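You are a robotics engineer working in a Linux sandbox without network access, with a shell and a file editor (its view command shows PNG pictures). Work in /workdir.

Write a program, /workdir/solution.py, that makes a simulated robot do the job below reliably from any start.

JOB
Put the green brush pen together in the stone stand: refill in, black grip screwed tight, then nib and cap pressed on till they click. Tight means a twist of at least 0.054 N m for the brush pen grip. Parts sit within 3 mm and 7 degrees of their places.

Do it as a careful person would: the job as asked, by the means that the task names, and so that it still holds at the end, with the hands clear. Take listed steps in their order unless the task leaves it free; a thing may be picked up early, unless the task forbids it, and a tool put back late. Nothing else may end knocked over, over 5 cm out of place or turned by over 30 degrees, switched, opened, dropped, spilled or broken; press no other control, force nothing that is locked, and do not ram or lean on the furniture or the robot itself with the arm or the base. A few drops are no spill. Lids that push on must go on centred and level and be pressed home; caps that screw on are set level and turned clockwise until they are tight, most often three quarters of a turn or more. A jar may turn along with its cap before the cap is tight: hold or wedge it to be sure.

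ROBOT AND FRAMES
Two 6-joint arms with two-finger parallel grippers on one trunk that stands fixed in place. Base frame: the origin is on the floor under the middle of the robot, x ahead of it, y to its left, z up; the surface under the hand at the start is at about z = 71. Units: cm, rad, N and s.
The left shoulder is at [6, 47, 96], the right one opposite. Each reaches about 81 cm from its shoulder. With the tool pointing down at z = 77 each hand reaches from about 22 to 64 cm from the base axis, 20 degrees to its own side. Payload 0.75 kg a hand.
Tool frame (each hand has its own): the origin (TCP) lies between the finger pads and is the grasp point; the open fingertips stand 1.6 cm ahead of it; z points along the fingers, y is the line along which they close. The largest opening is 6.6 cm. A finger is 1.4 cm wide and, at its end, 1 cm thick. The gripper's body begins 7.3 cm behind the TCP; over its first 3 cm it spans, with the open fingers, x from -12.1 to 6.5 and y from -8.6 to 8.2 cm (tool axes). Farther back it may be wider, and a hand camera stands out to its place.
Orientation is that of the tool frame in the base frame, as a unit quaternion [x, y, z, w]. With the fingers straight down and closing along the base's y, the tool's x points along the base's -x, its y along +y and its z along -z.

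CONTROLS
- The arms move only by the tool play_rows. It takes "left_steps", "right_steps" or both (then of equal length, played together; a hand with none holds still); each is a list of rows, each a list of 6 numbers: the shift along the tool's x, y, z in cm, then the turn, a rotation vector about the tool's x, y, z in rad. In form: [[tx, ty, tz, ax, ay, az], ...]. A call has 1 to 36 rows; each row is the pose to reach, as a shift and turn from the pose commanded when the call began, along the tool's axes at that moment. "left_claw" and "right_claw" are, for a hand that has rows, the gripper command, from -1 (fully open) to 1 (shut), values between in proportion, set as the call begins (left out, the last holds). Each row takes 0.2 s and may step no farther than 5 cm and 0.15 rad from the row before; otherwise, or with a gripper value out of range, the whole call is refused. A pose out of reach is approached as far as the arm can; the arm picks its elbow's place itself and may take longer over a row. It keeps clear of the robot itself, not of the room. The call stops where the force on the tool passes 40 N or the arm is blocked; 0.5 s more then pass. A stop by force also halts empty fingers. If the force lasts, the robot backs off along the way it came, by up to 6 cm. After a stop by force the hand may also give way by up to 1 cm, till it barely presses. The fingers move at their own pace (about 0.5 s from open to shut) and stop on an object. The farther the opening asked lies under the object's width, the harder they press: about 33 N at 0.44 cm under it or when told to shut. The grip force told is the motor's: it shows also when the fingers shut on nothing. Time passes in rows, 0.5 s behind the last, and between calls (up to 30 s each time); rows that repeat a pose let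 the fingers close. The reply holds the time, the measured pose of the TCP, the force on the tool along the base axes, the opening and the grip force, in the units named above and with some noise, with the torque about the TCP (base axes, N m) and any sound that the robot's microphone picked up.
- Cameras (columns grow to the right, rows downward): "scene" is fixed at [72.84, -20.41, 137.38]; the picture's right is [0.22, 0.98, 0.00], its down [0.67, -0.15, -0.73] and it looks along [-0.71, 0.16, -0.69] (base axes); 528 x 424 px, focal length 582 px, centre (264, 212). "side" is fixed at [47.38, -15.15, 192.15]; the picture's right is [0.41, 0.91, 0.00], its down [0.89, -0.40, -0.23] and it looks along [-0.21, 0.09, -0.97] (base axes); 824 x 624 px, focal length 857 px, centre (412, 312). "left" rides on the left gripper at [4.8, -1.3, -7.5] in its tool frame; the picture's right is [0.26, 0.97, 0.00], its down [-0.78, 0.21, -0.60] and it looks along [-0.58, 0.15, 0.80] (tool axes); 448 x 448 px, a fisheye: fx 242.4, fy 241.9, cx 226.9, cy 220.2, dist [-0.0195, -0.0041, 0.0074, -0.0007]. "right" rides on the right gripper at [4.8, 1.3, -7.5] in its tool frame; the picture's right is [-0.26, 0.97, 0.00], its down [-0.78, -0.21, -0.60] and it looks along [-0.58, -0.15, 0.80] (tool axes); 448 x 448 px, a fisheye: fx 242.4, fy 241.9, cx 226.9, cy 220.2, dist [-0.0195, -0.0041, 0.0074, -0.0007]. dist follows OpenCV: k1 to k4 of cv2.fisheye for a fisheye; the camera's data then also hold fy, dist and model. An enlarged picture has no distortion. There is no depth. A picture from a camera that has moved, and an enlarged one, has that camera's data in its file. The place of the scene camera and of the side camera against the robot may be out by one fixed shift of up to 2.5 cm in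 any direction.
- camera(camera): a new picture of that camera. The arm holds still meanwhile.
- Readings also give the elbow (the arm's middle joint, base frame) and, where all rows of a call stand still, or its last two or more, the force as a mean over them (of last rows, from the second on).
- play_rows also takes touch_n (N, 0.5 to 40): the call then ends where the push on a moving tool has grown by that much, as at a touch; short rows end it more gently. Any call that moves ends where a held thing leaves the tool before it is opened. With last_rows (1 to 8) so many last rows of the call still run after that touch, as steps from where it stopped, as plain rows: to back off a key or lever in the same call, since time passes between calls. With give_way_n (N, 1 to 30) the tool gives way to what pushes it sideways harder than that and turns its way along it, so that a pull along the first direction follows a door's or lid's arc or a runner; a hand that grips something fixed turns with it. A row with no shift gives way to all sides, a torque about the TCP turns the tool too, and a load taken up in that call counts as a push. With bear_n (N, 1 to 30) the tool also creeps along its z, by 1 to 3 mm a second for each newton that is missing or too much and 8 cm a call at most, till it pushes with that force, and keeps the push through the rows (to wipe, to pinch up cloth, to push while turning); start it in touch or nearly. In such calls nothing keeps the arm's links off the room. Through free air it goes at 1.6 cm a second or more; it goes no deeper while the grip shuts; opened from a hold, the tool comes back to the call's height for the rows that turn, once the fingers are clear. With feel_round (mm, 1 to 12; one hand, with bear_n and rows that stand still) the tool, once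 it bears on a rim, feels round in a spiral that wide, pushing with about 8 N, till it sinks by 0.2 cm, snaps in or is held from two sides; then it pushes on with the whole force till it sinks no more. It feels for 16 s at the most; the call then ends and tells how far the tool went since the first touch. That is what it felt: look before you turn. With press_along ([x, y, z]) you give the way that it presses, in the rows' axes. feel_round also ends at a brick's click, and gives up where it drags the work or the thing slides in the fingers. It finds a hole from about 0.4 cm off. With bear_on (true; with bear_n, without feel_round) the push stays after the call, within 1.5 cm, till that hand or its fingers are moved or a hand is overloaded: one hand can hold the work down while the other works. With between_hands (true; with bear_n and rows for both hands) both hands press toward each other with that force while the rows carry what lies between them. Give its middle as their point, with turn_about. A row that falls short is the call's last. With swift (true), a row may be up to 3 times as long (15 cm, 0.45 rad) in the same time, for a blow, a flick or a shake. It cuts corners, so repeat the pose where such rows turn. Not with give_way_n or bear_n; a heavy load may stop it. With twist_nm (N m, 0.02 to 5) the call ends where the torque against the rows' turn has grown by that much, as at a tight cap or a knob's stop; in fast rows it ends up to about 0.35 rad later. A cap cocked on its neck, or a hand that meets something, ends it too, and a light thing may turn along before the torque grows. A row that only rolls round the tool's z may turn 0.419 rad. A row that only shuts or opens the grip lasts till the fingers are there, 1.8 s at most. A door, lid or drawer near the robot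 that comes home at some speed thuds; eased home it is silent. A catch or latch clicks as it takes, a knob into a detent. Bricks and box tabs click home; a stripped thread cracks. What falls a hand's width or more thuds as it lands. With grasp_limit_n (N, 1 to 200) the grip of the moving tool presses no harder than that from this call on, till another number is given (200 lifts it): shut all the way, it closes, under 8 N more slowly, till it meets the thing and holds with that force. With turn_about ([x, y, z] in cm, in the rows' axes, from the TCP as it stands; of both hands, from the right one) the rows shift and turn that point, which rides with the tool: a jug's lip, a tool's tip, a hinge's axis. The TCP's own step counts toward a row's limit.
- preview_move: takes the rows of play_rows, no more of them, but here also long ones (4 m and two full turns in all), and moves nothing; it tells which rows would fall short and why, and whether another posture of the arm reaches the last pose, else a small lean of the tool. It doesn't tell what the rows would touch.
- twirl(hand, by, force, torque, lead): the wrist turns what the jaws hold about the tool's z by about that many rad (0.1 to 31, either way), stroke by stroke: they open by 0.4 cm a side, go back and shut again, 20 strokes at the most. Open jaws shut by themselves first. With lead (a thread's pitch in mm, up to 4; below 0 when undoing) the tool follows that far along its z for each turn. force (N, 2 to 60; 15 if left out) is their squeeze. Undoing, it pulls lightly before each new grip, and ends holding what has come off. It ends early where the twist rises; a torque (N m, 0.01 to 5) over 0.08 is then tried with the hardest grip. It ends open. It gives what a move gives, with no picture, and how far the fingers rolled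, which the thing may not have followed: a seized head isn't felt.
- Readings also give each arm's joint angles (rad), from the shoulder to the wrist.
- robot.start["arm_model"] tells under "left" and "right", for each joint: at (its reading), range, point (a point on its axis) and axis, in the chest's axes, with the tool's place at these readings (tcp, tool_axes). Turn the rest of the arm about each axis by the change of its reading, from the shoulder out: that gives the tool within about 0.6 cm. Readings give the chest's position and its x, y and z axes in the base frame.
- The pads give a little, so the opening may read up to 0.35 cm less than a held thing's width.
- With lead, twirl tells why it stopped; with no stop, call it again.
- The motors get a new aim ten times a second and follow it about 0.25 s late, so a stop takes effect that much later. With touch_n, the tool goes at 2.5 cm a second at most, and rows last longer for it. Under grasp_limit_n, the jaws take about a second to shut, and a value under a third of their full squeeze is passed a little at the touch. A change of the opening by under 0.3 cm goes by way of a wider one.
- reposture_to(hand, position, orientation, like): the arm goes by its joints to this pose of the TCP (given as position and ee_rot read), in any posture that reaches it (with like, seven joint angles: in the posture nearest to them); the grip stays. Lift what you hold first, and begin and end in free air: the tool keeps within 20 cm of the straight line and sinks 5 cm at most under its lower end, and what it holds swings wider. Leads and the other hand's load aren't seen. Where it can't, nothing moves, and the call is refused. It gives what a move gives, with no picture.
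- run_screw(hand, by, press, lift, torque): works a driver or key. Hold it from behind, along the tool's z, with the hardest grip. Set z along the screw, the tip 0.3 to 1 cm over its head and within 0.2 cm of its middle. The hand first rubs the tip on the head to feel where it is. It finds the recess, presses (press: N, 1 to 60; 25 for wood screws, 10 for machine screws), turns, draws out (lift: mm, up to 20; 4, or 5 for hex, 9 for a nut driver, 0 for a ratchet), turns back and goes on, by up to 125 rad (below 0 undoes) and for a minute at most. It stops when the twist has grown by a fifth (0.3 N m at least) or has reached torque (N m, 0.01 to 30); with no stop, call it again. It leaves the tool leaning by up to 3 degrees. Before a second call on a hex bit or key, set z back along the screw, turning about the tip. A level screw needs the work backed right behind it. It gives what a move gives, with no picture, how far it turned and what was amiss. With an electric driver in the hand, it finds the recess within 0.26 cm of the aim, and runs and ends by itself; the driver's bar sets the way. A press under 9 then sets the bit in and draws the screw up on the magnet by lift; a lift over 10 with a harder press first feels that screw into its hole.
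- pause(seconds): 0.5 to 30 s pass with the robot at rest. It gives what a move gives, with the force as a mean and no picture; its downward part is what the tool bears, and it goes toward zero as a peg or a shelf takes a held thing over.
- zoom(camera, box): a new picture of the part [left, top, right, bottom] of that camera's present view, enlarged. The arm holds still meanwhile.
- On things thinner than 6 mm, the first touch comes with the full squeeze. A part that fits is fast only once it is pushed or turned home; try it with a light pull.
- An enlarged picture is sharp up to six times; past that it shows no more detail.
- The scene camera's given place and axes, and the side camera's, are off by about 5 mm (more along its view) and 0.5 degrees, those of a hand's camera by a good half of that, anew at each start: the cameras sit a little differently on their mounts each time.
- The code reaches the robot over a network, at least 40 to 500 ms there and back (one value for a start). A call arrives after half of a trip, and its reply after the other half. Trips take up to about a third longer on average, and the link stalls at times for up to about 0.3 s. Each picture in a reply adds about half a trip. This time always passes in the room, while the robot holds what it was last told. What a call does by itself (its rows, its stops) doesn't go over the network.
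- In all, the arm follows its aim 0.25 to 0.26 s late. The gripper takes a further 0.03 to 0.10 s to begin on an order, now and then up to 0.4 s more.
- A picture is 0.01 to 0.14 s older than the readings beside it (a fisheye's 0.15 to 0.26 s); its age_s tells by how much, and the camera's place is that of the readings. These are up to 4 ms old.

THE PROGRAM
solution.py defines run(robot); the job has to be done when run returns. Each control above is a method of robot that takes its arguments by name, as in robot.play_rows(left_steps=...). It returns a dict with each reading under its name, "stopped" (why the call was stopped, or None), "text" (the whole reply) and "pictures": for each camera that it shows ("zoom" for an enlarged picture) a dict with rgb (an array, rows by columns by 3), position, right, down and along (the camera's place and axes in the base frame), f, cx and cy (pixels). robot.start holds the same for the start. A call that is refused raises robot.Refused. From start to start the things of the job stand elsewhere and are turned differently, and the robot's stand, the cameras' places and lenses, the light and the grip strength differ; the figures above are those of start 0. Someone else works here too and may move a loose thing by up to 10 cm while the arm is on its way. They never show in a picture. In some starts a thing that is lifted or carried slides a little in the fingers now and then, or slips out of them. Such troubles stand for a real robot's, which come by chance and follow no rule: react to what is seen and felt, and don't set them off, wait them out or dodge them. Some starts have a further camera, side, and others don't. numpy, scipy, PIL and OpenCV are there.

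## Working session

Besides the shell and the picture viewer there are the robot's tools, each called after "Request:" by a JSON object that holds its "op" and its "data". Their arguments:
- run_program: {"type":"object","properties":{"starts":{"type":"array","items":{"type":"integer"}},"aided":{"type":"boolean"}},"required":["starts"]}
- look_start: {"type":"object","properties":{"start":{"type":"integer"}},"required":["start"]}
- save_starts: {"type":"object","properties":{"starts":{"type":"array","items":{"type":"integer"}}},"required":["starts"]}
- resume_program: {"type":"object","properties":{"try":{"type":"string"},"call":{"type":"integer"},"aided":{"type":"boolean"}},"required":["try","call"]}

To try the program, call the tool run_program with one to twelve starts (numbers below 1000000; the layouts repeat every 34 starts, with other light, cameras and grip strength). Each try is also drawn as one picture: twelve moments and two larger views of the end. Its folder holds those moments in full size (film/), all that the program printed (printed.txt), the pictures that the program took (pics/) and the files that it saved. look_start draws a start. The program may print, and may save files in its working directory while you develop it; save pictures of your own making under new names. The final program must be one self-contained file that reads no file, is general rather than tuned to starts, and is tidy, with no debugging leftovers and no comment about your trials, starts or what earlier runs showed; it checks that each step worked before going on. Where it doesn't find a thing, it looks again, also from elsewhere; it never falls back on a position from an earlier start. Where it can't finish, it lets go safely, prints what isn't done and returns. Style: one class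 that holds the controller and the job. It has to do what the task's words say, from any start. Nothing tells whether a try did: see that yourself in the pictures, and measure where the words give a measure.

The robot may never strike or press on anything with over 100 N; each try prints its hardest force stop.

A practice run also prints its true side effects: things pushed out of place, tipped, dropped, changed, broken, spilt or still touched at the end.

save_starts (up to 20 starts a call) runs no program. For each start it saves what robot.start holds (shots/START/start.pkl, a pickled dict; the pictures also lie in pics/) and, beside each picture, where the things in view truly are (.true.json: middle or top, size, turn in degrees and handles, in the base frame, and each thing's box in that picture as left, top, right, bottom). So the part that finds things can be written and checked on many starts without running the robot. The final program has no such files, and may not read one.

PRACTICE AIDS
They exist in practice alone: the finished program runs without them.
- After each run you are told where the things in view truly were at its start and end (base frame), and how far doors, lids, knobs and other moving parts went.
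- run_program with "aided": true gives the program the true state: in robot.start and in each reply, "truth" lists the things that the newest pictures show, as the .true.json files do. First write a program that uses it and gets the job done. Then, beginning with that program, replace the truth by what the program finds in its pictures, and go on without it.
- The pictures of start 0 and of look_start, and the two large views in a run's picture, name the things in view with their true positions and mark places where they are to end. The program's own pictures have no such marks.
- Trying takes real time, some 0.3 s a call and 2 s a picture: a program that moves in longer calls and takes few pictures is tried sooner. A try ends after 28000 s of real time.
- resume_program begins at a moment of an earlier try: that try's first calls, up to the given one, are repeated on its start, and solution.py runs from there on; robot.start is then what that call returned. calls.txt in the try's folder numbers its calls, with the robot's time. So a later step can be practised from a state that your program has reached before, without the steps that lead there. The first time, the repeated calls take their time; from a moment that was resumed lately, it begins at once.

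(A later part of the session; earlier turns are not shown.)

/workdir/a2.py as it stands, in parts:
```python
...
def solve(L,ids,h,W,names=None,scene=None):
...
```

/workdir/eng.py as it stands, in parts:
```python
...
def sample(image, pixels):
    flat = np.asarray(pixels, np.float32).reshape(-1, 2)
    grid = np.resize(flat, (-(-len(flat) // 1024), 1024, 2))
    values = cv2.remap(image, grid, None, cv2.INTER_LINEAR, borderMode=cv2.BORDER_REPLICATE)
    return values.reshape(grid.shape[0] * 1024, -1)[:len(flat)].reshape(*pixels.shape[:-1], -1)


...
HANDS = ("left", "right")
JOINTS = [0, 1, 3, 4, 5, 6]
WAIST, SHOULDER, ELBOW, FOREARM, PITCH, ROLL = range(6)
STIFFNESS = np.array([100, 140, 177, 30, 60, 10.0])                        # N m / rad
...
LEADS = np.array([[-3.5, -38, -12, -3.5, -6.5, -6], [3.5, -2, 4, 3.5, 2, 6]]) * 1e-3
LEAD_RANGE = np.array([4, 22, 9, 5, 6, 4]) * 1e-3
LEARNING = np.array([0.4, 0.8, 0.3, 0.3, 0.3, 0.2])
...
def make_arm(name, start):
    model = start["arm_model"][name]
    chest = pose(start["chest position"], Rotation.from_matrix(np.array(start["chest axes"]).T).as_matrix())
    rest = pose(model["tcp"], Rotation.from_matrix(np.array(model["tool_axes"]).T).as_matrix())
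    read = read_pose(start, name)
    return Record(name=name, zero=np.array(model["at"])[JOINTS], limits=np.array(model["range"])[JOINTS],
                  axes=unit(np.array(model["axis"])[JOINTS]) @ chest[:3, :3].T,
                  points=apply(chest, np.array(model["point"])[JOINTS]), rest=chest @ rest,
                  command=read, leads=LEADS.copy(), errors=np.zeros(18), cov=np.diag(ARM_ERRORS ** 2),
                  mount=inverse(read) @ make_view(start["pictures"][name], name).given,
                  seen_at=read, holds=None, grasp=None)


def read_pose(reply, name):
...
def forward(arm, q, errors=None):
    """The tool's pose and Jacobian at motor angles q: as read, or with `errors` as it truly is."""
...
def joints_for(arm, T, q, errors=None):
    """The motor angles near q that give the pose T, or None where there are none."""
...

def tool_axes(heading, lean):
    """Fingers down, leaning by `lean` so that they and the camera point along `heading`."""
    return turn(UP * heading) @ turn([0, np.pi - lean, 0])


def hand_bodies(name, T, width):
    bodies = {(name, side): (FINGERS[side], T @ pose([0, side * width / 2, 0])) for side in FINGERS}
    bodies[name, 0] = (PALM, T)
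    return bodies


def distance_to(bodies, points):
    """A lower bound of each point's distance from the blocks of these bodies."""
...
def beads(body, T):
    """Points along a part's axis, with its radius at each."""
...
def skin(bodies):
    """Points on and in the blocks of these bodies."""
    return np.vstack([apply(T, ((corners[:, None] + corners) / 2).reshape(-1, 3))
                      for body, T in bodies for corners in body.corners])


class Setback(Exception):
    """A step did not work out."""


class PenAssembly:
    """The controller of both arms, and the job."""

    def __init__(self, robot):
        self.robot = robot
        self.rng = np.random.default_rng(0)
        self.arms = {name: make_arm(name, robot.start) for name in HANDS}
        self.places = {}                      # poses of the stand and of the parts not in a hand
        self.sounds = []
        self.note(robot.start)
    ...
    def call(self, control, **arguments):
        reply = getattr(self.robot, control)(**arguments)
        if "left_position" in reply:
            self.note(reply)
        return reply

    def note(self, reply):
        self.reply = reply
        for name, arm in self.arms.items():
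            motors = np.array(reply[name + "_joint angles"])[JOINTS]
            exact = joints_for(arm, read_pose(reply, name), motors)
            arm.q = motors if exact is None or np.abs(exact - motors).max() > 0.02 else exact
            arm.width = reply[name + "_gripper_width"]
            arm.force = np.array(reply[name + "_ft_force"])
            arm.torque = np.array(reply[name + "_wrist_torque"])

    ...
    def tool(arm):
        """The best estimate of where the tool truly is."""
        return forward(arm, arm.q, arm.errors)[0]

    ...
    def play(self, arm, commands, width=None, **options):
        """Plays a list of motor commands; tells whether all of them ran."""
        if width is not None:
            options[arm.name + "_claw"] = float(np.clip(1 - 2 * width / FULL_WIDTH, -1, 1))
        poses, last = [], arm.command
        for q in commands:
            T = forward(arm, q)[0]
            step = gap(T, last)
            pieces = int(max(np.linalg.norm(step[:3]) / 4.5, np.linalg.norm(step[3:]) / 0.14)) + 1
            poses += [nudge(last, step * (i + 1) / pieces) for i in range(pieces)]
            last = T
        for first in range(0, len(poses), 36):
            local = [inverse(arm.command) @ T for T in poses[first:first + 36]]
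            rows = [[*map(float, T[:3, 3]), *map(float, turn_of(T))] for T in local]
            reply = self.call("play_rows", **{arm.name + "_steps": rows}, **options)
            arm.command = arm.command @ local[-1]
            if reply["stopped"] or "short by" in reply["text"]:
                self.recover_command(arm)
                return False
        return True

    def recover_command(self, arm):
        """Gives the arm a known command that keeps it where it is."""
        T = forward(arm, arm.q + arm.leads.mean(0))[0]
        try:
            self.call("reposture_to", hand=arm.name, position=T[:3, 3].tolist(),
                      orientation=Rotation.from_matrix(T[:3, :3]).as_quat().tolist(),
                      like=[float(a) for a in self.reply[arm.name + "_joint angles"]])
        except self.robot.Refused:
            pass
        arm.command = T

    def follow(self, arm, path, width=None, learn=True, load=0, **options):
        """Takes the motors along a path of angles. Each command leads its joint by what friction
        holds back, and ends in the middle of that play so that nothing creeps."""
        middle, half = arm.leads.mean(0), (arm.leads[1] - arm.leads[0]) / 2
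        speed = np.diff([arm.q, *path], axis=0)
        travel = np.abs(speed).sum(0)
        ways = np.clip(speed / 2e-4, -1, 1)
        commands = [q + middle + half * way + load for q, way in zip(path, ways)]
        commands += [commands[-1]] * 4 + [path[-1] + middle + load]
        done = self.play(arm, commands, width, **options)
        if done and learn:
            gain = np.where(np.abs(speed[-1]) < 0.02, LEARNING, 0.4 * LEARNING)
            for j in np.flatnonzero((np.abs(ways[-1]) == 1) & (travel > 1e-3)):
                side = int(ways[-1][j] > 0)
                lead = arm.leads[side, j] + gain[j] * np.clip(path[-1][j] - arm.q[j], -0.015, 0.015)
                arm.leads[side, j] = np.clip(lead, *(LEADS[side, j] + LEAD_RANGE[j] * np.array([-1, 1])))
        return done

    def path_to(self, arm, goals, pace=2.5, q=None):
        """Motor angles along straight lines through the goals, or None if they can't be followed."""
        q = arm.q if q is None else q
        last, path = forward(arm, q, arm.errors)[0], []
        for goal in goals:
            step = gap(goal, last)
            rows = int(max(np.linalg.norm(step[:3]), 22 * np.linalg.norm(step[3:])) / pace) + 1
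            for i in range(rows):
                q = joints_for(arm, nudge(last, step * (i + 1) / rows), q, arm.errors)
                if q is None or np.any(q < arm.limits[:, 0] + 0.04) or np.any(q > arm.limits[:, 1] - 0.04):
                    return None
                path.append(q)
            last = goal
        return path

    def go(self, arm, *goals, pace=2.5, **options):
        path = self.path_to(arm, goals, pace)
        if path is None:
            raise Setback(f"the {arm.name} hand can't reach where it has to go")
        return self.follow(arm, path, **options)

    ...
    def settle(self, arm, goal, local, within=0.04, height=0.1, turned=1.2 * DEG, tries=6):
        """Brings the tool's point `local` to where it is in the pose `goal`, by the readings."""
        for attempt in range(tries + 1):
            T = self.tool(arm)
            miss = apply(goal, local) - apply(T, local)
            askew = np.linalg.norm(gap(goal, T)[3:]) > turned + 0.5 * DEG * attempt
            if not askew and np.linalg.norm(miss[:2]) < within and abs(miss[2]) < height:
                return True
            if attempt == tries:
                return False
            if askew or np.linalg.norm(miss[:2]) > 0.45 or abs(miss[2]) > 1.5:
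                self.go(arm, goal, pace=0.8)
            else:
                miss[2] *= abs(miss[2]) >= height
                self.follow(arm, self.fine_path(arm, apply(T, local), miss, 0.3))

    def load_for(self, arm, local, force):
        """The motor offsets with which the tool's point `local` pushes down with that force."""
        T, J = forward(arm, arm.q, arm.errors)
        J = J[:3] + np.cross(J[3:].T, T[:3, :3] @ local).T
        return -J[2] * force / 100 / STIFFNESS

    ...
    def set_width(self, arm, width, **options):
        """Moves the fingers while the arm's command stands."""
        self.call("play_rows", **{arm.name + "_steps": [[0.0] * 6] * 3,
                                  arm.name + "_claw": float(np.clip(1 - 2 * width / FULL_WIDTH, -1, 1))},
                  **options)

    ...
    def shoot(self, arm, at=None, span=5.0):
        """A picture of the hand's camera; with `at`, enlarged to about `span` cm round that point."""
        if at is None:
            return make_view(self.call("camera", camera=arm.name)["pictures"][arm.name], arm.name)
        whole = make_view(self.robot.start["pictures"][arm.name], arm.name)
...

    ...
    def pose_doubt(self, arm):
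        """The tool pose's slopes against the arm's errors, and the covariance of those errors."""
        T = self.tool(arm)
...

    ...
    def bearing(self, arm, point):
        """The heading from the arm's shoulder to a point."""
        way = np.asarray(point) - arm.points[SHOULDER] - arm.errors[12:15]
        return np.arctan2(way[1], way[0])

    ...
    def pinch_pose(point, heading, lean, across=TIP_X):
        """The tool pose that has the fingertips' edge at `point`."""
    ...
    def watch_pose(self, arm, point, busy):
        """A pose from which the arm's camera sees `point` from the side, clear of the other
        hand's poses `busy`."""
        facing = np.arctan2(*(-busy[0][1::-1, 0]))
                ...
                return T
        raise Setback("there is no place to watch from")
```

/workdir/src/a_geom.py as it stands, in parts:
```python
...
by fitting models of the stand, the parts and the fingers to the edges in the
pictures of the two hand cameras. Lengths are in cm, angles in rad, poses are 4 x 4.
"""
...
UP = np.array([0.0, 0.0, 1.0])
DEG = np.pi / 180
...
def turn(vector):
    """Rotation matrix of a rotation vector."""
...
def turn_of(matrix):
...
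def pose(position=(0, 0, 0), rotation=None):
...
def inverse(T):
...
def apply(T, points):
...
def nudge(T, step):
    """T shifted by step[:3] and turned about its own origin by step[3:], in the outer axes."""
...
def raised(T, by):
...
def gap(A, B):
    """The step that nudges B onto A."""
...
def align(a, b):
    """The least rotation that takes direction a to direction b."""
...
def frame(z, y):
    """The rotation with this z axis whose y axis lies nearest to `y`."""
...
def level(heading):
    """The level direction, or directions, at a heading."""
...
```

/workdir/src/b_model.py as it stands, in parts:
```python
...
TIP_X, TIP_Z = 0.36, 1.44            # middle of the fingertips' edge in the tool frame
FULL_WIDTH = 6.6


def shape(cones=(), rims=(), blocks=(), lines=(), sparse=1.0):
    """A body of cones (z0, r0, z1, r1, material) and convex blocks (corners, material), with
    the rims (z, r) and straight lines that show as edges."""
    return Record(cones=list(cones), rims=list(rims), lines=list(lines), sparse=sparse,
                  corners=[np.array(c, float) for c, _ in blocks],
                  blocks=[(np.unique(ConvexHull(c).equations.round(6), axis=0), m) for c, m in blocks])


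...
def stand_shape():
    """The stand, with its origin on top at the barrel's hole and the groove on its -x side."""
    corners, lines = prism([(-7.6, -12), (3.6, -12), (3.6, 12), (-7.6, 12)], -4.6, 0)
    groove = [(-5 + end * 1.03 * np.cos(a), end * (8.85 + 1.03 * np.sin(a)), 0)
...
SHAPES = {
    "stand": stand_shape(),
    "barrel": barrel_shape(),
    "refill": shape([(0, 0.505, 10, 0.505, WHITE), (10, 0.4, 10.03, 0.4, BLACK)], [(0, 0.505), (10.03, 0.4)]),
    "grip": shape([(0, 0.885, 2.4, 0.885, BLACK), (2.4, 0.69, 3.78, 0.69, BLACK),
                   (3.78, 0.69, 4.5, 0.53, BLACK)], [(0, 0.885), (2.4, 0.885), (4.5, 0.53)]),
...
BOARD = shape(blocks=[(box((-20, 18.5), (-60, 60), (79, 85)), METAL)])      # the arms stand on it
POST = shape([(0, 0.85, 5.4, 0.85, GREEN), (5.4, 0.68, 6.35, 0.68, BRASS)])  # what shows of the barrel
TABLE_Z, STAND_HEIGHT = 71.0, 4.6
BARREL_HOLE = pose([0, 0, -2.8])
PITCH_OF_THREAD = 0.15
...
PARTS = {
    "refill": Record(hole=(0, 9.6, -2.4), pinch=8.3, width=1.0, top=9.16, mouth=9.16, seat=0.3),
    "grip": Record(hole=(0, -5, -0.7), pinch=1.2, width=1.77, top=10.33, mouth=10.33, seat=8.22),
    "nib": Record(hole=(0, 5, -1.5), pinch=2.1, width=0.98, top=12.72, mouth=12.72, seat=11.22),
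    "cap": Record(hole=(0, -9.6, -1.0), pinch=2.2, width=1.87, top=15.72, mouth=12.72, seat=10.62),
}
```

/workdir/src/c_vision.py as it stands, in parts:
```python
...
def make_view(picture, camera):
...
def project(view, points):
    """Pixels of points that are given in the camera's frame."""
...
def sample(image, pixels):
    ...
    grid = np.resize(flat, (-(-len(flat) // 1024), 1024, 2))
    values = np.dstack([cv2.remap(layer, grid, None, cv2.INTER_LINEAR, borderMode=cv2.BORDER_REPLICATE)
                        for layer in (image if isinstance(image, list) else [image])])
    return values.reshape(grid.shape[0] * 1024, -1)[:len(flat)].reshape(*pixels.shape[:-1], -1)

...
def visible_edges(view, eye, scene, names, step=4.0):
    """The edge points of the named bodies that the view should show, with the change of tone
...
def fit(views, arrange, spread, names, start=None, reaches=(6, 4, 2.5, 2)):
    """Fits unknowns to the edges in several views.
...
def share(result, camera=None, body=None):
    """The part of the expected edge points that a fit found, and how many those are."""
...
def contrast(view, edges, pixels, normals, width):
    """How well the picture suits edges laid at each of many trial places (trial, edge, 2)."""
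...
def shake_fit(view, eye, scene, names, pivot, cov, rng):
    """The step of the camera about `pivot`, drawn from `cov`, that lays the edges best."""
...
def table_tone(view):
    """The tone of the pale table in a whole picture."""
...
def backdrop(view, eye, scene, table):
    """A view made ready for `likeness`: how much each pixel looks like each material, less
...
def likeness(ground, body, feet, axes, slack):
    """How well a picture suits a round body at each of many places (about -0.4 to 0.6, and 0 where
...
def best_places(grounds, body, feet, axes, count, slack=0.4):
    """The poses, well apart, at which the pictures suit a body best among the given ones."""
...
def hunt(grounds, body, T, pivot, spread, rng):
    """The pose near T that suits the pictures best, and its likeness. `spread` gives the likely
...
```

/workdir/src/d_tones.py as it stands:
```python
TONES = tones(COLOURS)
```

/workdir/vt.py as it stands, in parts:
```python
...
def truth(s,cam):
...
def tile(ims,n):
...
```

```bash
cd /workdir; python - <<'E'
s=open('src/c_vision.py').read()
s=s.replace('''    values = np.dstack([cv2.remap(layer, grid, None, cv2.INTER_LINEAR, borderMode=cv2.BORDER_REPLICATE)
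                        for layer in (image if isinstance(image, list) else [image])])
''','''    values = cv2.remap(image, grid, None, cv2.INTER_LINEAR, borderMode=cv2.BORDER_REPLICATE)
''')
open('src/c_vision.py','w').write(s)

s=open('src/e_arm.py').read()
s=s.replace('''    read = read_pose(start, name)
''','''    read = read_pose(start, name)
    view = make_view(start["pictures"][name], name)
''').replace('''                  mount=inverse(read) @ make_view(start["pictures"][name], name).given,
                  seen_at=read, holds=None, grasp=None)''','''                  mount=inverse(read) @ view.given, first_view=view, table=table_tone(view), seen_at=read)''')
s=s.replace('''def tool_axes(heading, lean):''','''def read_joints(arm, reply):
    """The motor angles that agree best with both the angles and the tool pose of a reply."""
    q = np.array(reply[arm.name + "_joint angles"])[JOINTS]
    T, jacobian = forward(arm, q)
    trust = 0.0008 / np.array([0.012] * 3 + [0.001] * 3)
    J = jacobian * trust[:, None]
    return q + np.linalg.solve(J.T @ J + np.eye(6), J.T @ (gap(read_pose(reply, arm.name), T) * trust))


def strain(q):
    """How badly a posture suits fine work: a stretched elbow and a straight wrist are erratic."""
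    return (12 * max(1.2 - q[ELBOW], 0) + 6 * max(0.7 - q[PITCH], 0) + abs(q[FOREARM])
            + max(abs(q[ROLL]) - 1.6, 0))


def tool_axes(heading, lean):''')
s=s.replace('''def hand_bodies(name, T, width):''','''def pinch_pose(point, axes, across=TIP_X):
    """The tool pose that has the fingertips' edge at `point`."""
    return pose(point - axes @ [across, 0, TIP_Z], axes)


def claw(width):
    return float(np.clip(1 - 2 * width / FULL_WIDTH, -1, 1))


def hand_bodies(name, T, width):''')
s=s.rstrip()+'''


def apart(one, two):
    """The room between two groups of bodies made of blocks."""
    return min(distance_to(one, skin(two)).min(), distance_to(two, skin(one)).min())
'''
s=s.replace('''    return np.vstack([apply(T, ((corners[:, None] + corners) / 2).reshape(-1, 3))
                      for body, T in bodies for corners in body.corners])''','''    return np.vstack([apply(T, body.skin) for body, T in bodies])''')
open('src/e_arm.py','w').write(s)
s=open('src/b_model.py').read()
s=s.replace('''    return Record(cones=list(cones), rims=list(rims), lines=list(lines), sparse=sparse,
                  corners=[np.array(c, float) for c, _ in blocks],
''','''    skin = {tuple(np.add(a, b) / 2) for corners, _ in blocks for a in corners for b in corners}
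    return Record(cones=list(cones), rims=list(rims), lines=list(lines), sparse=sparse, skin=np.array(list(skin)),
''')
s=s.replace("(-7.6, 12)], -4.6, 0)","(-7.6, 12)], -STAND_HEIGHT, 0)").replace("TABLE_Z, STAND_HEIGHT = 71.0, 4.6\n","").replace("FULL_WIDTH = 6.6\n","FULL_WIDTH = 6.6\nTABLE_Z, STAND_HEIGHT = 71.0, 4.6\n")
open('src/b_model.py','w').write(s)
E
cat > src/f_ctrl.py <<'E'


# ---------------------------------------------------------------- the robot at work

# How far a thing may be from its supposed place: shifts along, and tilts about, its own axes.
PLAY = (0.04, 0.04, 0.03, 0.012, 0.012)
LOOSE = (0.2, 0.2, 0.1, 0.05, 0.05)
ASTRAY = (0.5, 0.5, 0.3, 0.15, 0.15)
PINCHED = (0.15, 0.06, 0.15, 0.03, 0.08)
SLID = (0.25, 0.05, 0.6, 0.025, 0.2)
UNSEATED = (0.04, 0.04, 0.5, 0.03, 0.03)


class Setback(Exception):
    """A step did not work out."""


class PenAssembly:
    """The controller of both arms, and the job."""

    def __init__(self, robot):
        self.robot = robot
        self.rng = np.random.default_rng(0)
        self.arms = {name: make_arm(name, robot.start) for name in HANDS}
        self.things = {}            # for each thing: what it is on (a hand, a thing, None) and at which pose
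        self.clicked = False        # whether the last click heard was one of going home
        self.note(robot.start)

    # ------------------------------------------------------------ readings and places

    def call(self, control, **arguments):
        reply = getattr(self.robot, control)(**arguments)
        if "left_position" in reply:
            self.note(reply)
        for line in reply["text"].splitlines():
            if line.startswith("heard"):
                home = max(line.rfind("snap"), line.rfind("click"))
                self.clicked = home > line.rfind("pop") or (self.clicked and "pop" not in line)
        return reply

    def note(self, reply):
        self.reply = reply
        for name, arm in self.arms.items():
            arm.q = read_joints(arm, reply)
            arm.width = reply[name + "_gripper_width"]
            arm.twist = -np.dot(reply[name + "_wrist_torque"], read_pose(reply, name)[:3, 2])

    @staticmethod
    def tool(arm):
        """The best estimate of where the tool truly is."""
        return forward(arm, arm.q, arm.errors)[0]

    def other(self, arm):
        return self.arms[HANDS[1 - HANDS.index(arm.name)]]

    def held_by(self, arm):
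        return next((name for name, thing in self.things.items() if thing.on == arm.name), None)

    def place_of(self, name, poses=None):
        """The pose of a tool or a thing in the room; `poses` stand in for the known ones."""
        poses = poses or {}
        if name in self.arms:
            return poses[name] if name in poses else self.tool(self.arms[name])
        thing = self.things[name]
        at = poses.get(name, thing.at)
        return at if thing.on is None else self.place_of(thing.on, poses) @ at

    def put(self, name, on, T):
        """Notes that a part is at T and goes with `on`. In a hand it gets the fingers' y axis."""
        at = inverse(self.place_of(on)) @ T
        if on in self.arms:
            at[:3, :3] = frame(at[:3, 2], [0, 1, 0])
        self.things[name] = Record(on=on, at=at)

    def on_pen(self, height):
        return apply(self.place_of("barrel"), UP * height)

    def scene(self, poses=None, but=()):
        """All bodies and their poses."""
        poses = {**{name: self.tool(arm) for name, arm in self.arms.items() if name not in (poses or {})},
                 **(poses or {})}
        bodies = {name: (SHAPES[name], self.place_of(name, poses)) for name in self.things if name not in but}
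        for name, arm in self.arms.items():
            bodies.update(hand_bodies(name, poses[name], arm.width))
        return bodies

    # ------------------------------------------------------------ motion

    def play(self, arm, commands, width=None):
        """Plays a list of motor commands; tells whether all of them ran."""
        options = {} if width is None else {arm.name + "_claw": claw(width)}
        poses, last = [], arm.command
        for q in commands:
            T = forward(arm, q)[0]
            step = gap(T, last)
            pieces = int(max(np.linalg.norm(step[:3]) / 4.5, np.linalg.norm(step[3:]) / 0.14)) + 1
            poses += [nudge(last, step * (i + 1) / pieces) for i in range(pieces)]
            last = T
        for first in range(0, len(poses), 36):
            local = [inverse(arm.command) @ T for T in poses[first:first + 36]]
            rows = [[*map(float, T[:3, 3]), *map(float, turn_of(T))] for T in local]
            reply = self.call("play_rows", **{arm.name + "_steps": rows}, **options)
            arm.command = arm.command @ local[-1]
            done = not reply["stopped"] and "short by" not in reply["text"]
            if not done:
                self.renew_command(arm)
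            self.check_holds()
            if not done:
                return False
        return True

    def check_holds(self):
        for arm in self.arms.values():
            name = self.held_by(arm)
            if name and arm.width < 0.4 * PARTS[name].width:
                del self.things[name]
                raise Setback(f"the {name} slipped out of the fingers")

    def renew_command(self, arm):
        """Gives the arm a known command that keeps it where it is."""
        T = forward(arm, arm.q + arm.leads.mean(0))[0]
        try:
            self.call("reposture_to", hand=arm.name, position=T[:3, 3].tolist(),
                      orientation=Rotation.from_matrix(T[:3, :3]).as_quat().tolist(),
                      like=[float(a) for a in self.reply[arm.name + "_joint angles"]])
            arm.command = T
        except self.robot.Refused:
            arm.command = forward(arm, arm.q)[0]

    def follow(self, arm, path, width=None, learn=True, load=0):
        """Takes the motors along a path of angles. Each command leads its joint by what friction
        holds back, and ends in the middle of that play so that nothing creeps."""
        middle, half = arm.leads.mean(0), (arm.leads[1] - arm.leads[0]) / 2
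        speed = np.diff([arm.q, *path], axis=0)
        travel = np.abs(speed).sum(0)
        ways = np.clip(speed / 2e-4, -1, 1)
        commands = [q + middle + half * way + load for q, way in zip(path, ways)]
        commands += [commands[-1]] * 4 + [path[-1] + middle + load]
        done = self.play(arm, commands, width)
        if done and learn:
            gain = np.where(np.abs(speed[-1]) < 0.02, LEARNING, 0.4 * LEARNING)
            for j in np.flatnonzero((np.abs(ways[-1]) == 1) & (travel > 1e-3)):
                side = int(ways[-1][j] > 0)
                lead = arm.leads[side, j] + gain[j] * np.clip(path[-1][j] - arm.q[j], -0.015, 0.015)
                arm.leads[side, j] = np.clip(lead, *(LEADS[side, j] + LEAD_RANGE[j] * np.array([-1, 1])))
        return done

    def path_to(self, arm, goals, pace=2.5, q=None):
        """Motor angles along straight lines through the goals, or None if they can't be followed."""
        q = arm.q if q is None else q
        last, path = forward(arm, q, arm.errors)[0], []
        for goal in goals:
            step = gap(goal, last)
            rows = int(max(np.linalg.norm(step[:3]), 22 * np.linalg.norm(step[3:])) / pace) + 1
            for i in range(rows):
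                q = joints_for(arm, nudge(last, step * (i + 1) / rows), q, arm.errors)
                if q is None or np.any(q < arm.limits[:, 0] + 0.04) or np.any(q > arm.limits[:, 1] - 0.04):
                    return None
                path.append(q)
            last = goal
        return path

    def go(self, arm, *goals, pace=0.8, **options):
        """Moves the tool in straight lines."""
        path = self.path_to(arm, goals, pace)
        if path is None:
            raise Setback(f"the {arm.name} hand can't reach where it has to go")
        if not self.follow(arm, path, **options) or np.linalg.norm(gap(goals[-1], self.tool(arm))[:3]) > 1.6:
            raise Setback(f"the {arm.name} hand was held up")

    def travel(self, arm, goal, width=None):
        """Takes the hand to a pose by a clear way: straight up, across, and straight down."""
        for _ in range(3):
            if self.follow(arm, self.route(arm, goal, arm.width if width is None else width), width):
                return
        raise Setback(f"the {arm.name} hand was held up on its way")

    def fine_path(self, arm, local, shift, pace):
        """Shifts the tool's point `local` by shoulder and wrist alone. The other joints stay stuck,
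        which is far more exact, at the price of a slight turn of the tool."""
        start = apply(self.tool(arm), local)
        rows = int(np.linalg.norm(shift) / pace) + 1
        for joints in ([FOREARM, PITCH], [SHOULDER, FOREARM, PITCH]):
            q, path, axes = arm.q.copy(), [], slice(len(joints))
            for i in range(rows):
                for _ in range(3):
                    T, J = forward(arm, q, arm.errors)
                    J = J[:3] + np.cross(J[3:].T, T[:3, :3] @ local).T
                    miss = start + shift * (i + 1) / rows - apply(T, local)
                    q[joints] += np.clip(np.linalg.lstsq(J[axes, joints], miss[axes], 0.02)[0], -0.02, 0.02)
                path.append(q.copy())
            if abs(miss[2]) < 0.08:
                break
        return path

    def settle(self, arm, goal, local, within=0.06, height=0.2, tries=5):
        """Brings the tool's point `local` to where it is in the pose `goal`, by the readings.
        Returns how far to the side it stays."""
        for attempt in range(tries + 1):
            T = self.tool(arm)
            miss = apply(goal, local) - apply(T, local)
            aside = np.linalg.norm(miss[:2])
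            askew = np.linalg.norm(gap(goal, T)[3:]) > (1.3 + 0.6 * attempt) * DEG
            if attempt == tries or not askew and aside < within + 0.01 * attempt and abs(miss[2]) < height:
                return aside
            if askew or aside > 0.45 or abs(miss[2]) > 1.2:
                self.go(arm, goal)
            else:
                miss[2] *= abs(miss[2]) >= height / 2
                self.follow(arm, self.fine_path(arm, local, miss, 0.3))

    def load_for(self, arm, local, force):
        """The motor offsets with which the tool's point `local` pushes down with that force."""
        T, J = forward(arm, arm.q, arm.errors)
        J = J[:3] + np.cross(J[3:].T, T[:3, :3] @ local).T
        return -J[2] * force / 100 / STIFFNESS

    def creep(self, arm, local, goal, force, till_click=False):
        """Takes the tool's point `local` straight up or down to `goal` in short steps, each of which
        mends the last one's error. Where it sticks it pushes harder, up to `force`."""
        push, stride = 0, 0.25
        way = np.sign(goal[2] - apply(self.tool(arm), local)[2])
        for _ in range(25):
            here = apply(self.tool(arm), local)
            shift = goal - here
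            if way * shift[2] < 0.1 or push > force or till_click and self.clicked:
                break
            shift[2] = np.clip(shift[2], -stride, stride)
            if not self.follow(arm, self.fine_path(arm, local, shift, 0.15), learn=way > 0,
                               load=self.load_for(arm, local, -way * push)):
                break
            moved = apply(self.tool(arm), local) - here
            stride = min(stride * 2, 0.8) if np.linalg.norm(moved - shift) < 0.12 else 0.25
            push = push + 1.5 if moved[2] / shift[2] < 0.3 else 0 if moved[2] / shift[2] > 1 else push
        if push:
            self.follow(arm, [arm.q], learn=False)

    def set_width(self, arm, width, force=200):
        """Moves the fingers while the arm's command stands."""
        self.call("play_rows", **{arm.name + "_steps": [[0.0] * 6] * 3, arm.name + "_claw": claw(width)},
                  grasp_limit_n=force)

    # ------------------------------------------------------------ seeing

    def eye(self, view):
        arm = self.arms[view.camera]
        return self.tool(arm) @ arm.mount

    def shoot(self, arm, at=None, span=6.0):
        """A picture of the hand's camera; with `at`, enlarged to about `span` cm round that point."""
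        if at is None:
            return make_view(self.call("camera", camera=arm.name)["pictures"][arm.name], arm.name)
        whole = arm.first_view
        seen = apply(inverse(self.eye(whole)), at)
        half = np.clip(whole.focal[0] * span / 2 / np.linalg.norm(seen), 36, 130)
        middle = np.clip(project(whole, seen), half + 1, np.array(whole.rgb.shape[1::-1]) - half - 1)
        reply = self.call("zoom", camera=arm.name, box=[*map(float, middle - half), *map(float, middle + half)])
        return make_view(reply["pictures"]["zoom"], arm.name)

    def grounds(self, views, but):
        scene = self.scene(but=[but])
        return [backdrop(view, self.eye(view), scene, self.arms[view.camera].table) for view in views]

    def calibrate_mount(self, arm, view):
        """Finds how the camera truly sits on the hand from the fingers in its picture."""
        bodies = hand_bodies(arm.name, np.eye(4), arm.width)

        def arrange(x):
            return {arm.name: nudge(arm.mount, x)}, bodies

        results = [fit([view], arrange, [0.3, 0.3, 0.4] + [0.25 * DEG] * 3, [(arm.name, 1), (arm.name, -1)],
                       start=[0, 0, z, 0, 0, 0], reaches=(14, 10, 6, 4, 2.5, 2)) for z in (0, -0.6, 0.6)]
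        best = max(results, key=lambda result: share(result)[0])
        if share(best)[0] > 0.6:
            arm.mount = nudge(arm.mount, best.x)
        return share(best)[0] > 0.6

    def pose_doubt(self, arm):
        """The tool pose's slopes against the arm's errors, and the covariance of those errors."""
        T = self.tool(arm)
        moved = gap(forward(arm, arm.q)[0], arm.seen_at)
        way = min(np.linalg.norm(moved[:3]) + 15 * np.linalg.norm(moved[3:]), 30)
        drift = np.r_[np.zeros(12), [0.02 + 0.003 * way] * 3, [0.001 + 0.00012 * way] * 3]
        slopes = np.array([gap(forward(arm, arm.q, arm.errors + 1e-5 * row)[0], T) / 1e-5
                           for row in np.eye(18)]).T
        return slopes, arm.cov + np.diag(drift ** 2)

    def measure(self, views, **loose):
        """Fits the hands that took these views, and the things in `loose` within their spreads.
        A fit that matches the pictures is taken over."""
        arms = [arm for name, arm in self.arms.items() if any(view.camera == name for view in views)]
        tools = {name: self.tool(arm) for name, arm in self.arms.items()}
        doubts = [self.pose_doubt(arm) for arm in arms]
        roots = [np.linalg.cholesky(H @ P @ H.T) for H, P in doubts]
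        spread, start = [1.0] * 6 * len(arms), np.zeros(6 * (len(arms) + len(loose)))
        for name, five in loose.items():
            spread += [*five, 0.05 if name == "barrel" else 1e-4]

        def poses(x):
            x = x.reshape(-1, 6)
            moved = {**tools, **{arm.name: nudge(tools[arm.name], root @ z) for arm, root, z in zip(arms, roots, x)}}
            for name, step in zip(loose, x[len(arms):]):
                pivot = pose(UP * (PARTS[name].pinch if name in PARTS else 0))
                at = self.things[name].at if name in PARTS else BARREL_HOLE
                moved[name] = at @ pivot @ nudge(np.eye(4), step) @ inverse(pivot)
            return moved

        def arrange(x):
            moved = poses(x)
            return {arm.name: moved[arm.name] @ arm.mount for arm in arms}, self.scene(moved)

        for k, (arm, root) in enumerate(zip(arms, roots)):
            if np.linalg.norm(root[:3]) + 20 * np.linalg.norm(root[3:]) > 0.6:
                view = min((view for view in views if view.camera == arm.name), key=lambda view: view.focal[0])
                step = shake_fit(view, self.eye(view), self.scene(), list(self.things),
                                 tools[arm.name][:3, 3], root @ root.T, self.rng)
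                start[6 * k:6 * k + 6] = np.linalg.solve(root, step)
        result = fit(views, arrange, spread, list(self.things), start)
        result.good = all(share(result, arm.name)[0] > 0.45 and share(result, arm.name)[1] > 30 for arm in arms)
        if result.good:
            moved = poses(result.x)
            for k, (arm, root, (H, P)) in enumerate(zip(arms, roots, doubts)):
                mine = slice(6 * k, 6 * k + 6)
                gain = P @ H.T @ np.linalg.inv(root.T)
                arm.errors = arm.errors + gain @ result.x[mine]
                arm.errors[12:] += gap(moved[arm.name], self.tool(arm))
                arm.cov = P - gain @ (np.eye(6) - result.cov[mine, mine]) @ gain.T
                arm.seen_at = forward(arm, arm.q)[0]
            for name in loose:
                self.things[name].at = moved[name]
        return result

    def inspect(self, name, views, spread, **loose):
        """Finds a part near its supposed place in these views; tells whether it is there."""
        thing = self.things[name]
        before = thing.at
        if self.measure(views, **{name: np.minimum(spread, PINCHED)}, **loose).good:
            grounds = self.grounds(views, name)
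            fitted = self.place_of(name)
            T, score = hunt(grounds, SHAPES[name], fitted, PARTS[name].pinch, spread, self.rng)
            thing.at = thing.at @ inverse(fitted) @ T
            result = self.measure(views, **{name: np.minimum(spread, PINCHED)}, **loose)
            if result.good and score > 0.04 and share(result, body=name)[0] > 0.4:
                return True
        thing.at = before
        return False

    def spot_stand(self, view):
        """Where the stand is by this view alone, or None. The green barrel gives it away."""
        arm, eye = self.arms[view.camera], self.eye(view)
        hands = {key: body for key, body in self.scene().items() if key not in self.things}
        feet = np.array(list(product(np.arange(18, 70, 0.5), np.arange(-40, 40, 0.5), [TABLE_Z + STAND_HEIGHT])))
        posts = best_places([backdrop(view, eye, hands, arm.table)], POST, feet, np.tile(UP, (len(feet), 1)), 3)
        trials = []
        for post, heading in product(posts, np.arange(0, 360, 10) * DEG):
            T = post @ pose(rotation=turn(UP * heading))
            edges = visible_edges(view, eye, self.scene({"stand": T}), list(self.things), step=7)
            if len(edges.owner) > 20:
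                trials.append((contrast(view, edges, edges.pixels, edges.normals, 4), T))
        spread = np.array([0.8, 0.8, 1.5, 3 * DEG, 3 * DEG, 5 * DEG])
        best, found = 0.7, None
        for _, T in sorted(trials, key=lambda trial: -trial[0])[:4]:
            scene, about = self.scene({"stand": T}), pose(T[:3, 3])

            def moved(x):
                return nudge(about, x) @ inverse(about) @ eye

            def arrange(x):
                shift = moved(x) @ inverse(eye)
                return {arm.name: moved(x)}, {**scene, **{key: (body, shift @ at) for key, (body, at) in hands.items()}}

            start = shake_fit(view, eye, scene, list(self.things), T[:3, 3], np.diag(spread ** 2), self.rng)
            result = fit([view], arrange, spread, list(self.things), start)
            part, count = share(result, body="stand")
            if part > best and count > 50 and share(result, body="barrel")[0] > 0.5:
                best, found = part, eye @ inverse(moved(result.x)) @ T
        return found

    def find_stand(self, views):
        """Sets the stand's place from these views; tells whether any shows it."""
        found = [T for T in map(self.spot_stand, views) if T is not None]
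        if found:
            mean = np.mean(found, 0)
            self.things["stand"].at = pose([*mean[:2, 3], TABLE_Z + STAND_HEIGHT], frame(UP, mean[:3, 1]))
            for arm in self.arms.values():
                arm.cov[12:, 12:] += np.diag([0.3, 0.3, 0.3, 0.005, 0.005, 0.01]) ** 2
        return bool(found)

    def resting_places(self, name, middle, reach):
        """Feet and axes of the ways in which a part may stand or lie near `middle`."""
        stand, length = self.place_of("stand"), SHAPES[name].cones[-1][2]
        offsets = np.arange(-reach, reach, 0.5)
        spots = np.array(list(product(middle[0] + offsets, middle[1] + offsets, [stand[2, 3] - 0.1])))
        spots[distance_to([(SHAPES["stand"], stand)], spots) > 0, 2] -= STAND_HEIGHT - 0.1
        ways = level(np.arange(0, 2 * np.pi, 1.5 / length))
        lying = spots[:, None] + UP * PARTS[name].width / 2 - ways * length / 2
        return (np.vstack([spots, lying.reshape(-1, 3)]),
                np.vstack([np.tile(UP, (len(spots), 1)), np.tile(ways, (len(spots), 1))]))

    def search(self, name, views, middle, reach):
        """Looks for a part anywhere near `middle`, and then closely at the likeliest places."""
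        body, grounds = SHAPES[name], self.grounds(views, name)
        half = body.cones[-1][2] / 2
        places = best_places(grounds, body, *self.resting_places(name, middle, reach), 8)
        places.append(self.place_of("stand") @ pose(PARTS[name].hole))
        found = sorted((hunt(grounds, body, T, half, ASTRAY, self.rng) for T in places), key=lambda f: -f[1])
        for T, score in found[:2]:
            if score < 0.15:
                break
            close = [self.shoot(self.arms[view.camera], apply(T, UP * half), 14) for view in views]
            turned = T @ pose(UP * 2 * half, turn([np.pi, 0, 0]))
            ways = [T, turned] if T[2, 2] < 0.7 else [T]
            T, score = max((hunt(self.grounds(close, name), body, way, half, ASTRAY, self.rng) for way in ways),
                           key=lambda f: f[1])
            self.put(name, "stand", T)
            if score > 0.2 and self.inspect(name, close, LOOSE):
                return True
            del self.things[name]
        return False

    # ------------------------------------------------------------ planning

    def bearing(self, arm, point):
        """The heading from the arm's shoulder to a point."""
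        way = np.asarray(point) - arm.points[SHOULDER] - arm.errors[12:15]
        return np.arctan2(way[1], way[0])

    def posture(self, arm, T, elbow=0.5):
        """The motor angles for a tool pose if the arm can work there, else None."""
        seed = arm.zero.copy()
        seed[1:] = 0.4, 1.4, 0, 1.0, 0
        home = forward(arm, seed)[0]
        seed[WAIST] += (self.bearing(arm, T[:3, 3]) - self.bearing(arm, home[:3, 3])) * arm.axes[WAIST][2]
        home = forward(arm, seed)[0]
        rest = home[:3, :3].T @ align(T[:3, 2], home[:3, 2]) @ T[:3, :3]
        seed[ROLL] += np.arctan2(rest[1, 0], rest[0, 0]) * np.sign(forward(arm, seed)[1][3:, ROLL] @ home[:3, 2])
        q = joints_for(arm, T, seed, arm.errors)
        if q is None:
            return None
        q[ROLL] = (q[ROLL] + np.pi) % (2 * np.pi) - np.pi
        inside = np.all(q > arm.limits[:, 0] + 0.15) and np.all(q < arm.limits[:, 1] - 0.15)
        return q if inside and q[ELBOW] > elbow and q[PITCH] > 0.3 and self.board_room(arm, q) > 2.5 else None

    @staticmethod
    def board_room(arm, q):
        hand = hand_bodies(arm.name, forward(arm, q)[0], FULL_WIDTH).values()
        return distance_to([(BOARD, np.eye(4))], skin(hand)).min()

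    def room(self, arm, T, width, but=()):
        """How freely the hand at T, with what it holds, stands among the things and the other hand.
        Fingertips may come closer to the stand and the table than the rest."""
        hand = list(hand_bodies(arm.name, T, width).values())
        stand = (SHAPES["stand"], self.place_of("stand"))
        other = self.other(arm)
        others = list(hand_bodies(other.name, self.tool(other), other.width).values())

        def above(points):
            return np.minimum(distance_to([stand], points), points[:, 2] - stand[1][2, 3] + STAND_HEIGHT)

        rooms = [above(skin(hand[:2])).min() + 0.8, above(skin(hand[2:])).min(), apart(hand, others) - 1.5]
        balls = {name: beads(SHAPES[name], self.place_of(name, {arm.name: T}))
                 for name in self.things if name != "stand" and name not in but}
        load = balls.pop(self.held_by(arm), None)
        for points, radii in balls.values():
            rooms.append(np.min(distance_to(hand, points) - radii))
            if load:
                rooms.append(np.min(np.linalg.norm(points[:, None] - load[0], axis=2) - radii[:, None] - load[1]))
        if load:
            rooms.append(np.min(np.minimum(above(load[0]), distance_to(others, load[0])) - load[1]))
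        return min(rooms)

    def route(self, arm, goal, width):
        """Motor angles of the lowest clear way to a pose."""
        def clear(path, least):
            return path is not None and all(
                self.room(arm, forward(arm, q, arm.errors)[0], width) > least and self.board_room(arm, q) > 1
                for q in path)

        here = self.tool(arm)
        leave, enter = (min(self.room(arm, T, width), 1.2) - 0.4 for T in (here, goal))
        ups, downs = {0: [arm.q]}, {}
        for height in (0, 2.5, 5, 8, 12, 16):
            up = self.path_to(arm, [raised(here, height)], 1.5)
            if height and clear(up, leave):
                ups[height] = up
            over = self.posture(arm, raised(goal, height), elbow=0.35)
            down = None if over is None else self.path_to(arm, [goal], 1.5, over)
            if clear(down, enter):
                downs[height] = [over, *down] if height else [over]
        for rise, drop in sorted(product(ups, downs), key=sum):
            a, b = ups[rise][-1], downs[drop][0]
            step = gap(forward(arm, b)[0], forward(arm, a)[0])
            rows = int(max(np.linalg.norm(step[:3]) / 2.5, np.abs(b - a).max() / 0.11)) + 1
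            across = list(np.linspace(a, b, rows + 1))
            if clear(across, 1.5):
                return ups[rise][int(not rise):] + across[1:] + downs[drop][1:]
        raise Setback(f"the {arm.name} hand has no clear way")

    def lookout(self, arm, point, swing=0.0, low=0.0):
        """A pose, out of the other hand's way, from which the camera overlooks `point`."""
        for back, lean in product((18, 15, 21, 11, 25), (22, 10, 34)):
            heading = self.bearing(arm, point) + swing
            T = pose(point - back * level(heading), tool_axes(heading, lean * DEG))
            T[2, 3] = TABLE_Z + STAND_HEIGHT + 18 - low
            if self.posture(arm, T) is not None:
                return T
        raise Setback(f"the {arm.name} hand has no place to look from")

    def watch_pose(self, arm, point, busy):
        """A pose from which the arm's camera sees `point` from the side, clear of the other
        hand's poses `busy`."""
        across = busy[0][:3, 1]
        hands = [body for T in busy for body in hand_bodies("", T, 3.5).values()]
        options = []
        for swing, lean, back, high in product(np.arange(-45, 46, 15) * DEG, np.array([35, 25, 15]) * DEG,
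                                               (12, 15, 18, 22), (0, 3, 6)):
            heading = self.bearing(arm, point) + swing
            T = raised(pose(point - back * level(heading), tool_axes(heading, lean)), high)
            options.append((back + high - 12 * abs(level(heading) @ across) - 5 * lean + 2 * abs(swing), T))
        for _, T in sorted(options, key=lambda option: option[0]):
            if (self.posture(arm, T) is not None and self.room(arm, T, FULL_WIDTH) > 2.5
                    and apart(list(hand_bodies("", T, FULL_WIDTH).values()), hands) > 4):
                return T
        raise Setback("there is no place to watch from")

    def best_over_pen(self, arm, name, grasp):
        """The cost and the pose of the best way to hold a part on the pen with this grasp."""
        part = PARTS[name]
        seat = pose(self.on_pen(part.seat))
        facing = np.arctan2(*-(inverse(grasp)[:3, :3] @ [0.1, 0, -1])[1::-1])
        options = []
        for swing in np.arange(-60, 61, 15) * DEG:
            T = seat @ pose(rotation=turn(UP * (self.bearing(arm, seat[:3, 3]) + swing - facing))) @ inverse(grasp)
            low, high = (self.posture(arm, raised(T, height), elbow) for height, elbow in
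                         ((part.mouth - part.seat, 0.75), (part.top - part.seat + 2.5, 0.55)))
            if low is not None and high is not None and self.posture(arm, T) is not None:
                options.append((strain(low) + 0.3 * strain(high), T))
        for cost, T in sorted(options, key=lambda option: option[0]):
            if self.room(arm, T, part.width + 1.3, but=["barrel", *self.mounted(), name]) > 0.6:
                return cost, T
        return np.inf, None

    def best_laid_down(self, arm, name, grasp):
        """The cost and the pose of the best way to lay a part on the table beside the stand,
        with its top toward a shoulder, so that it can be taken up anew at a better slant."""
        stand, part = self.place_of("stand"), PARTS[name]
        options = []
        for spot, swing, taker in product(((9.5, 7), (9.5, -7), (-2, 18.5), (-2, -18.5), (3, 18.5), (3, -18.5)),
                                          np.arange(-45, 46, 15) * DEG, self.arms.values()):
            point = apply(stand, [*spot, part.width / 2 - STAND_HEIGHT])
            axis = -level(self.bearing(taker, point) + swing)
            reach = np.linalg.norm(point - taker.points[SHOULDER])
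            for side in (1, -1):
                P = pose(point - axis * part.pinch, frame(axis, side * np.cross(UP, axis)))
                T = P @ inverse(grasp)
                if T[2, 2] < -0.5:
                    options.append((2 * abs(swing) + 0.3 * abs(reach - 60), T))
        for cost, T in sorted(options, key=lambda option: option[0]):
            P = T @ grasp
            points, radii = beads(SHAPES[name], P)
            if (np.min(distance_to([(SHAPES["stand"], stand)], points) - radii) > 1.5
                    and all(self.posture(arm, raised(T, height)) is not None for height in (0, 8))
                    and self.room(arm, T, part.width + 1.3, but=[name]) > 0.6):
                return cost, T
        return np.inf, None

    def pinches(self, arm, name):
        """Tool poses that pinch a part where it is, grouped by their slant against the part."""
        P = self.place_of(name)
        point, axis = apply(P, UP * PARTS[name].pinch), P[:3, 2]
        if axis[2] > 0.7:
            for lean in np.arange(0, 51, 10) * DEG:
                headings = self.bearing(arm, point) + np.arange(-75, 76, 15) * DEG
                yield abs(lean - 0.4), [pinch_pose(point, align(UP, axis) @ tool_axes(h, lean)) for h in headings]
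        else:
            for lean, flip in product(np.arange(40, 141, 10) * DEG, (0, 1)):
                axes = frame(axis, np.cross(UP, axis)) @ tool_axes(0, lean) @ turn(UP * flip * np.pi)
                yield abs(lean - 0.4), [pinch_pose(point, turn(axis * tip * DEG) @ axes) for tip in (0, 8, -8)]

    def plan_pick(self, name):
        """The arm, and its pose against the part, that serve best to pick it up and bring it on."""
        width, plans = PARTS[name].width + 1.3, []
        for arm in self.arms.values():
            for cost, poses in self.pinches(arm, name):
                picks = []
                for T in poses:
                    q = self.posture(arm, T, elbow=0.6)
                    if q is not None and self.posture(arm, raised(T, 5)) is not None:
                        room = min(self.room(arm, raised(T, height), width, but=[name]) for height in (0, 3))
                        if room > 0.4:
                            picks.append((0.6 * strain(q) + 3 * max(1.5 - room, 0), T))
                if picks:
                    pick_cost, T = min(picks, key=lambda pick: pick[0])
                    grasp = inverse(T) @ self.place_of(name)
                    grasp[:3, :3] = frame(grasp[:3, 2], [0, 1, 0])
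                    plans.append(Record(cost=2 * cost + pick_cost + self.rng.uniform(0, 0.3), arm=arm, T=T, grasp=grasp))
        for destination, steepest in ((self.best_over_pen, -0.55), (self.best_laid_down, 1)):
            costs = [plan.cost + destination(plan.arm, name, plan.grasp)[0] if plan.grasp[2, 2] < steepest else np.inf
                     for plan in plans]
            if np.isfinite(costs).any():
                plan = plans[np.argmin(costs)]
                return plan.arm, inverse(self.place_of(name)) @ plan.T
        raise Setback(f"no hand can take the {name} where it is")

    def plan_strokes(self):
        """The arm, its lean, and the first and last heading of the strokes that screw the grip on."""
        point, plans = self.on_pen(PARTS["grip"].seat + 1.3), []
        for arm, lean in product(self.arms.values(), np.array([0, 18, 24, 30, 36]) * DEG):
            middle = self.bearing(arm, point)
            for half in np.array([150] if lean == 0 else [60, 50, 40, 30]) * DEG:
                poses = [pinch_pose(point, tool_axes(middle + half * k, lean)) for k in (-1, 0, 1)]
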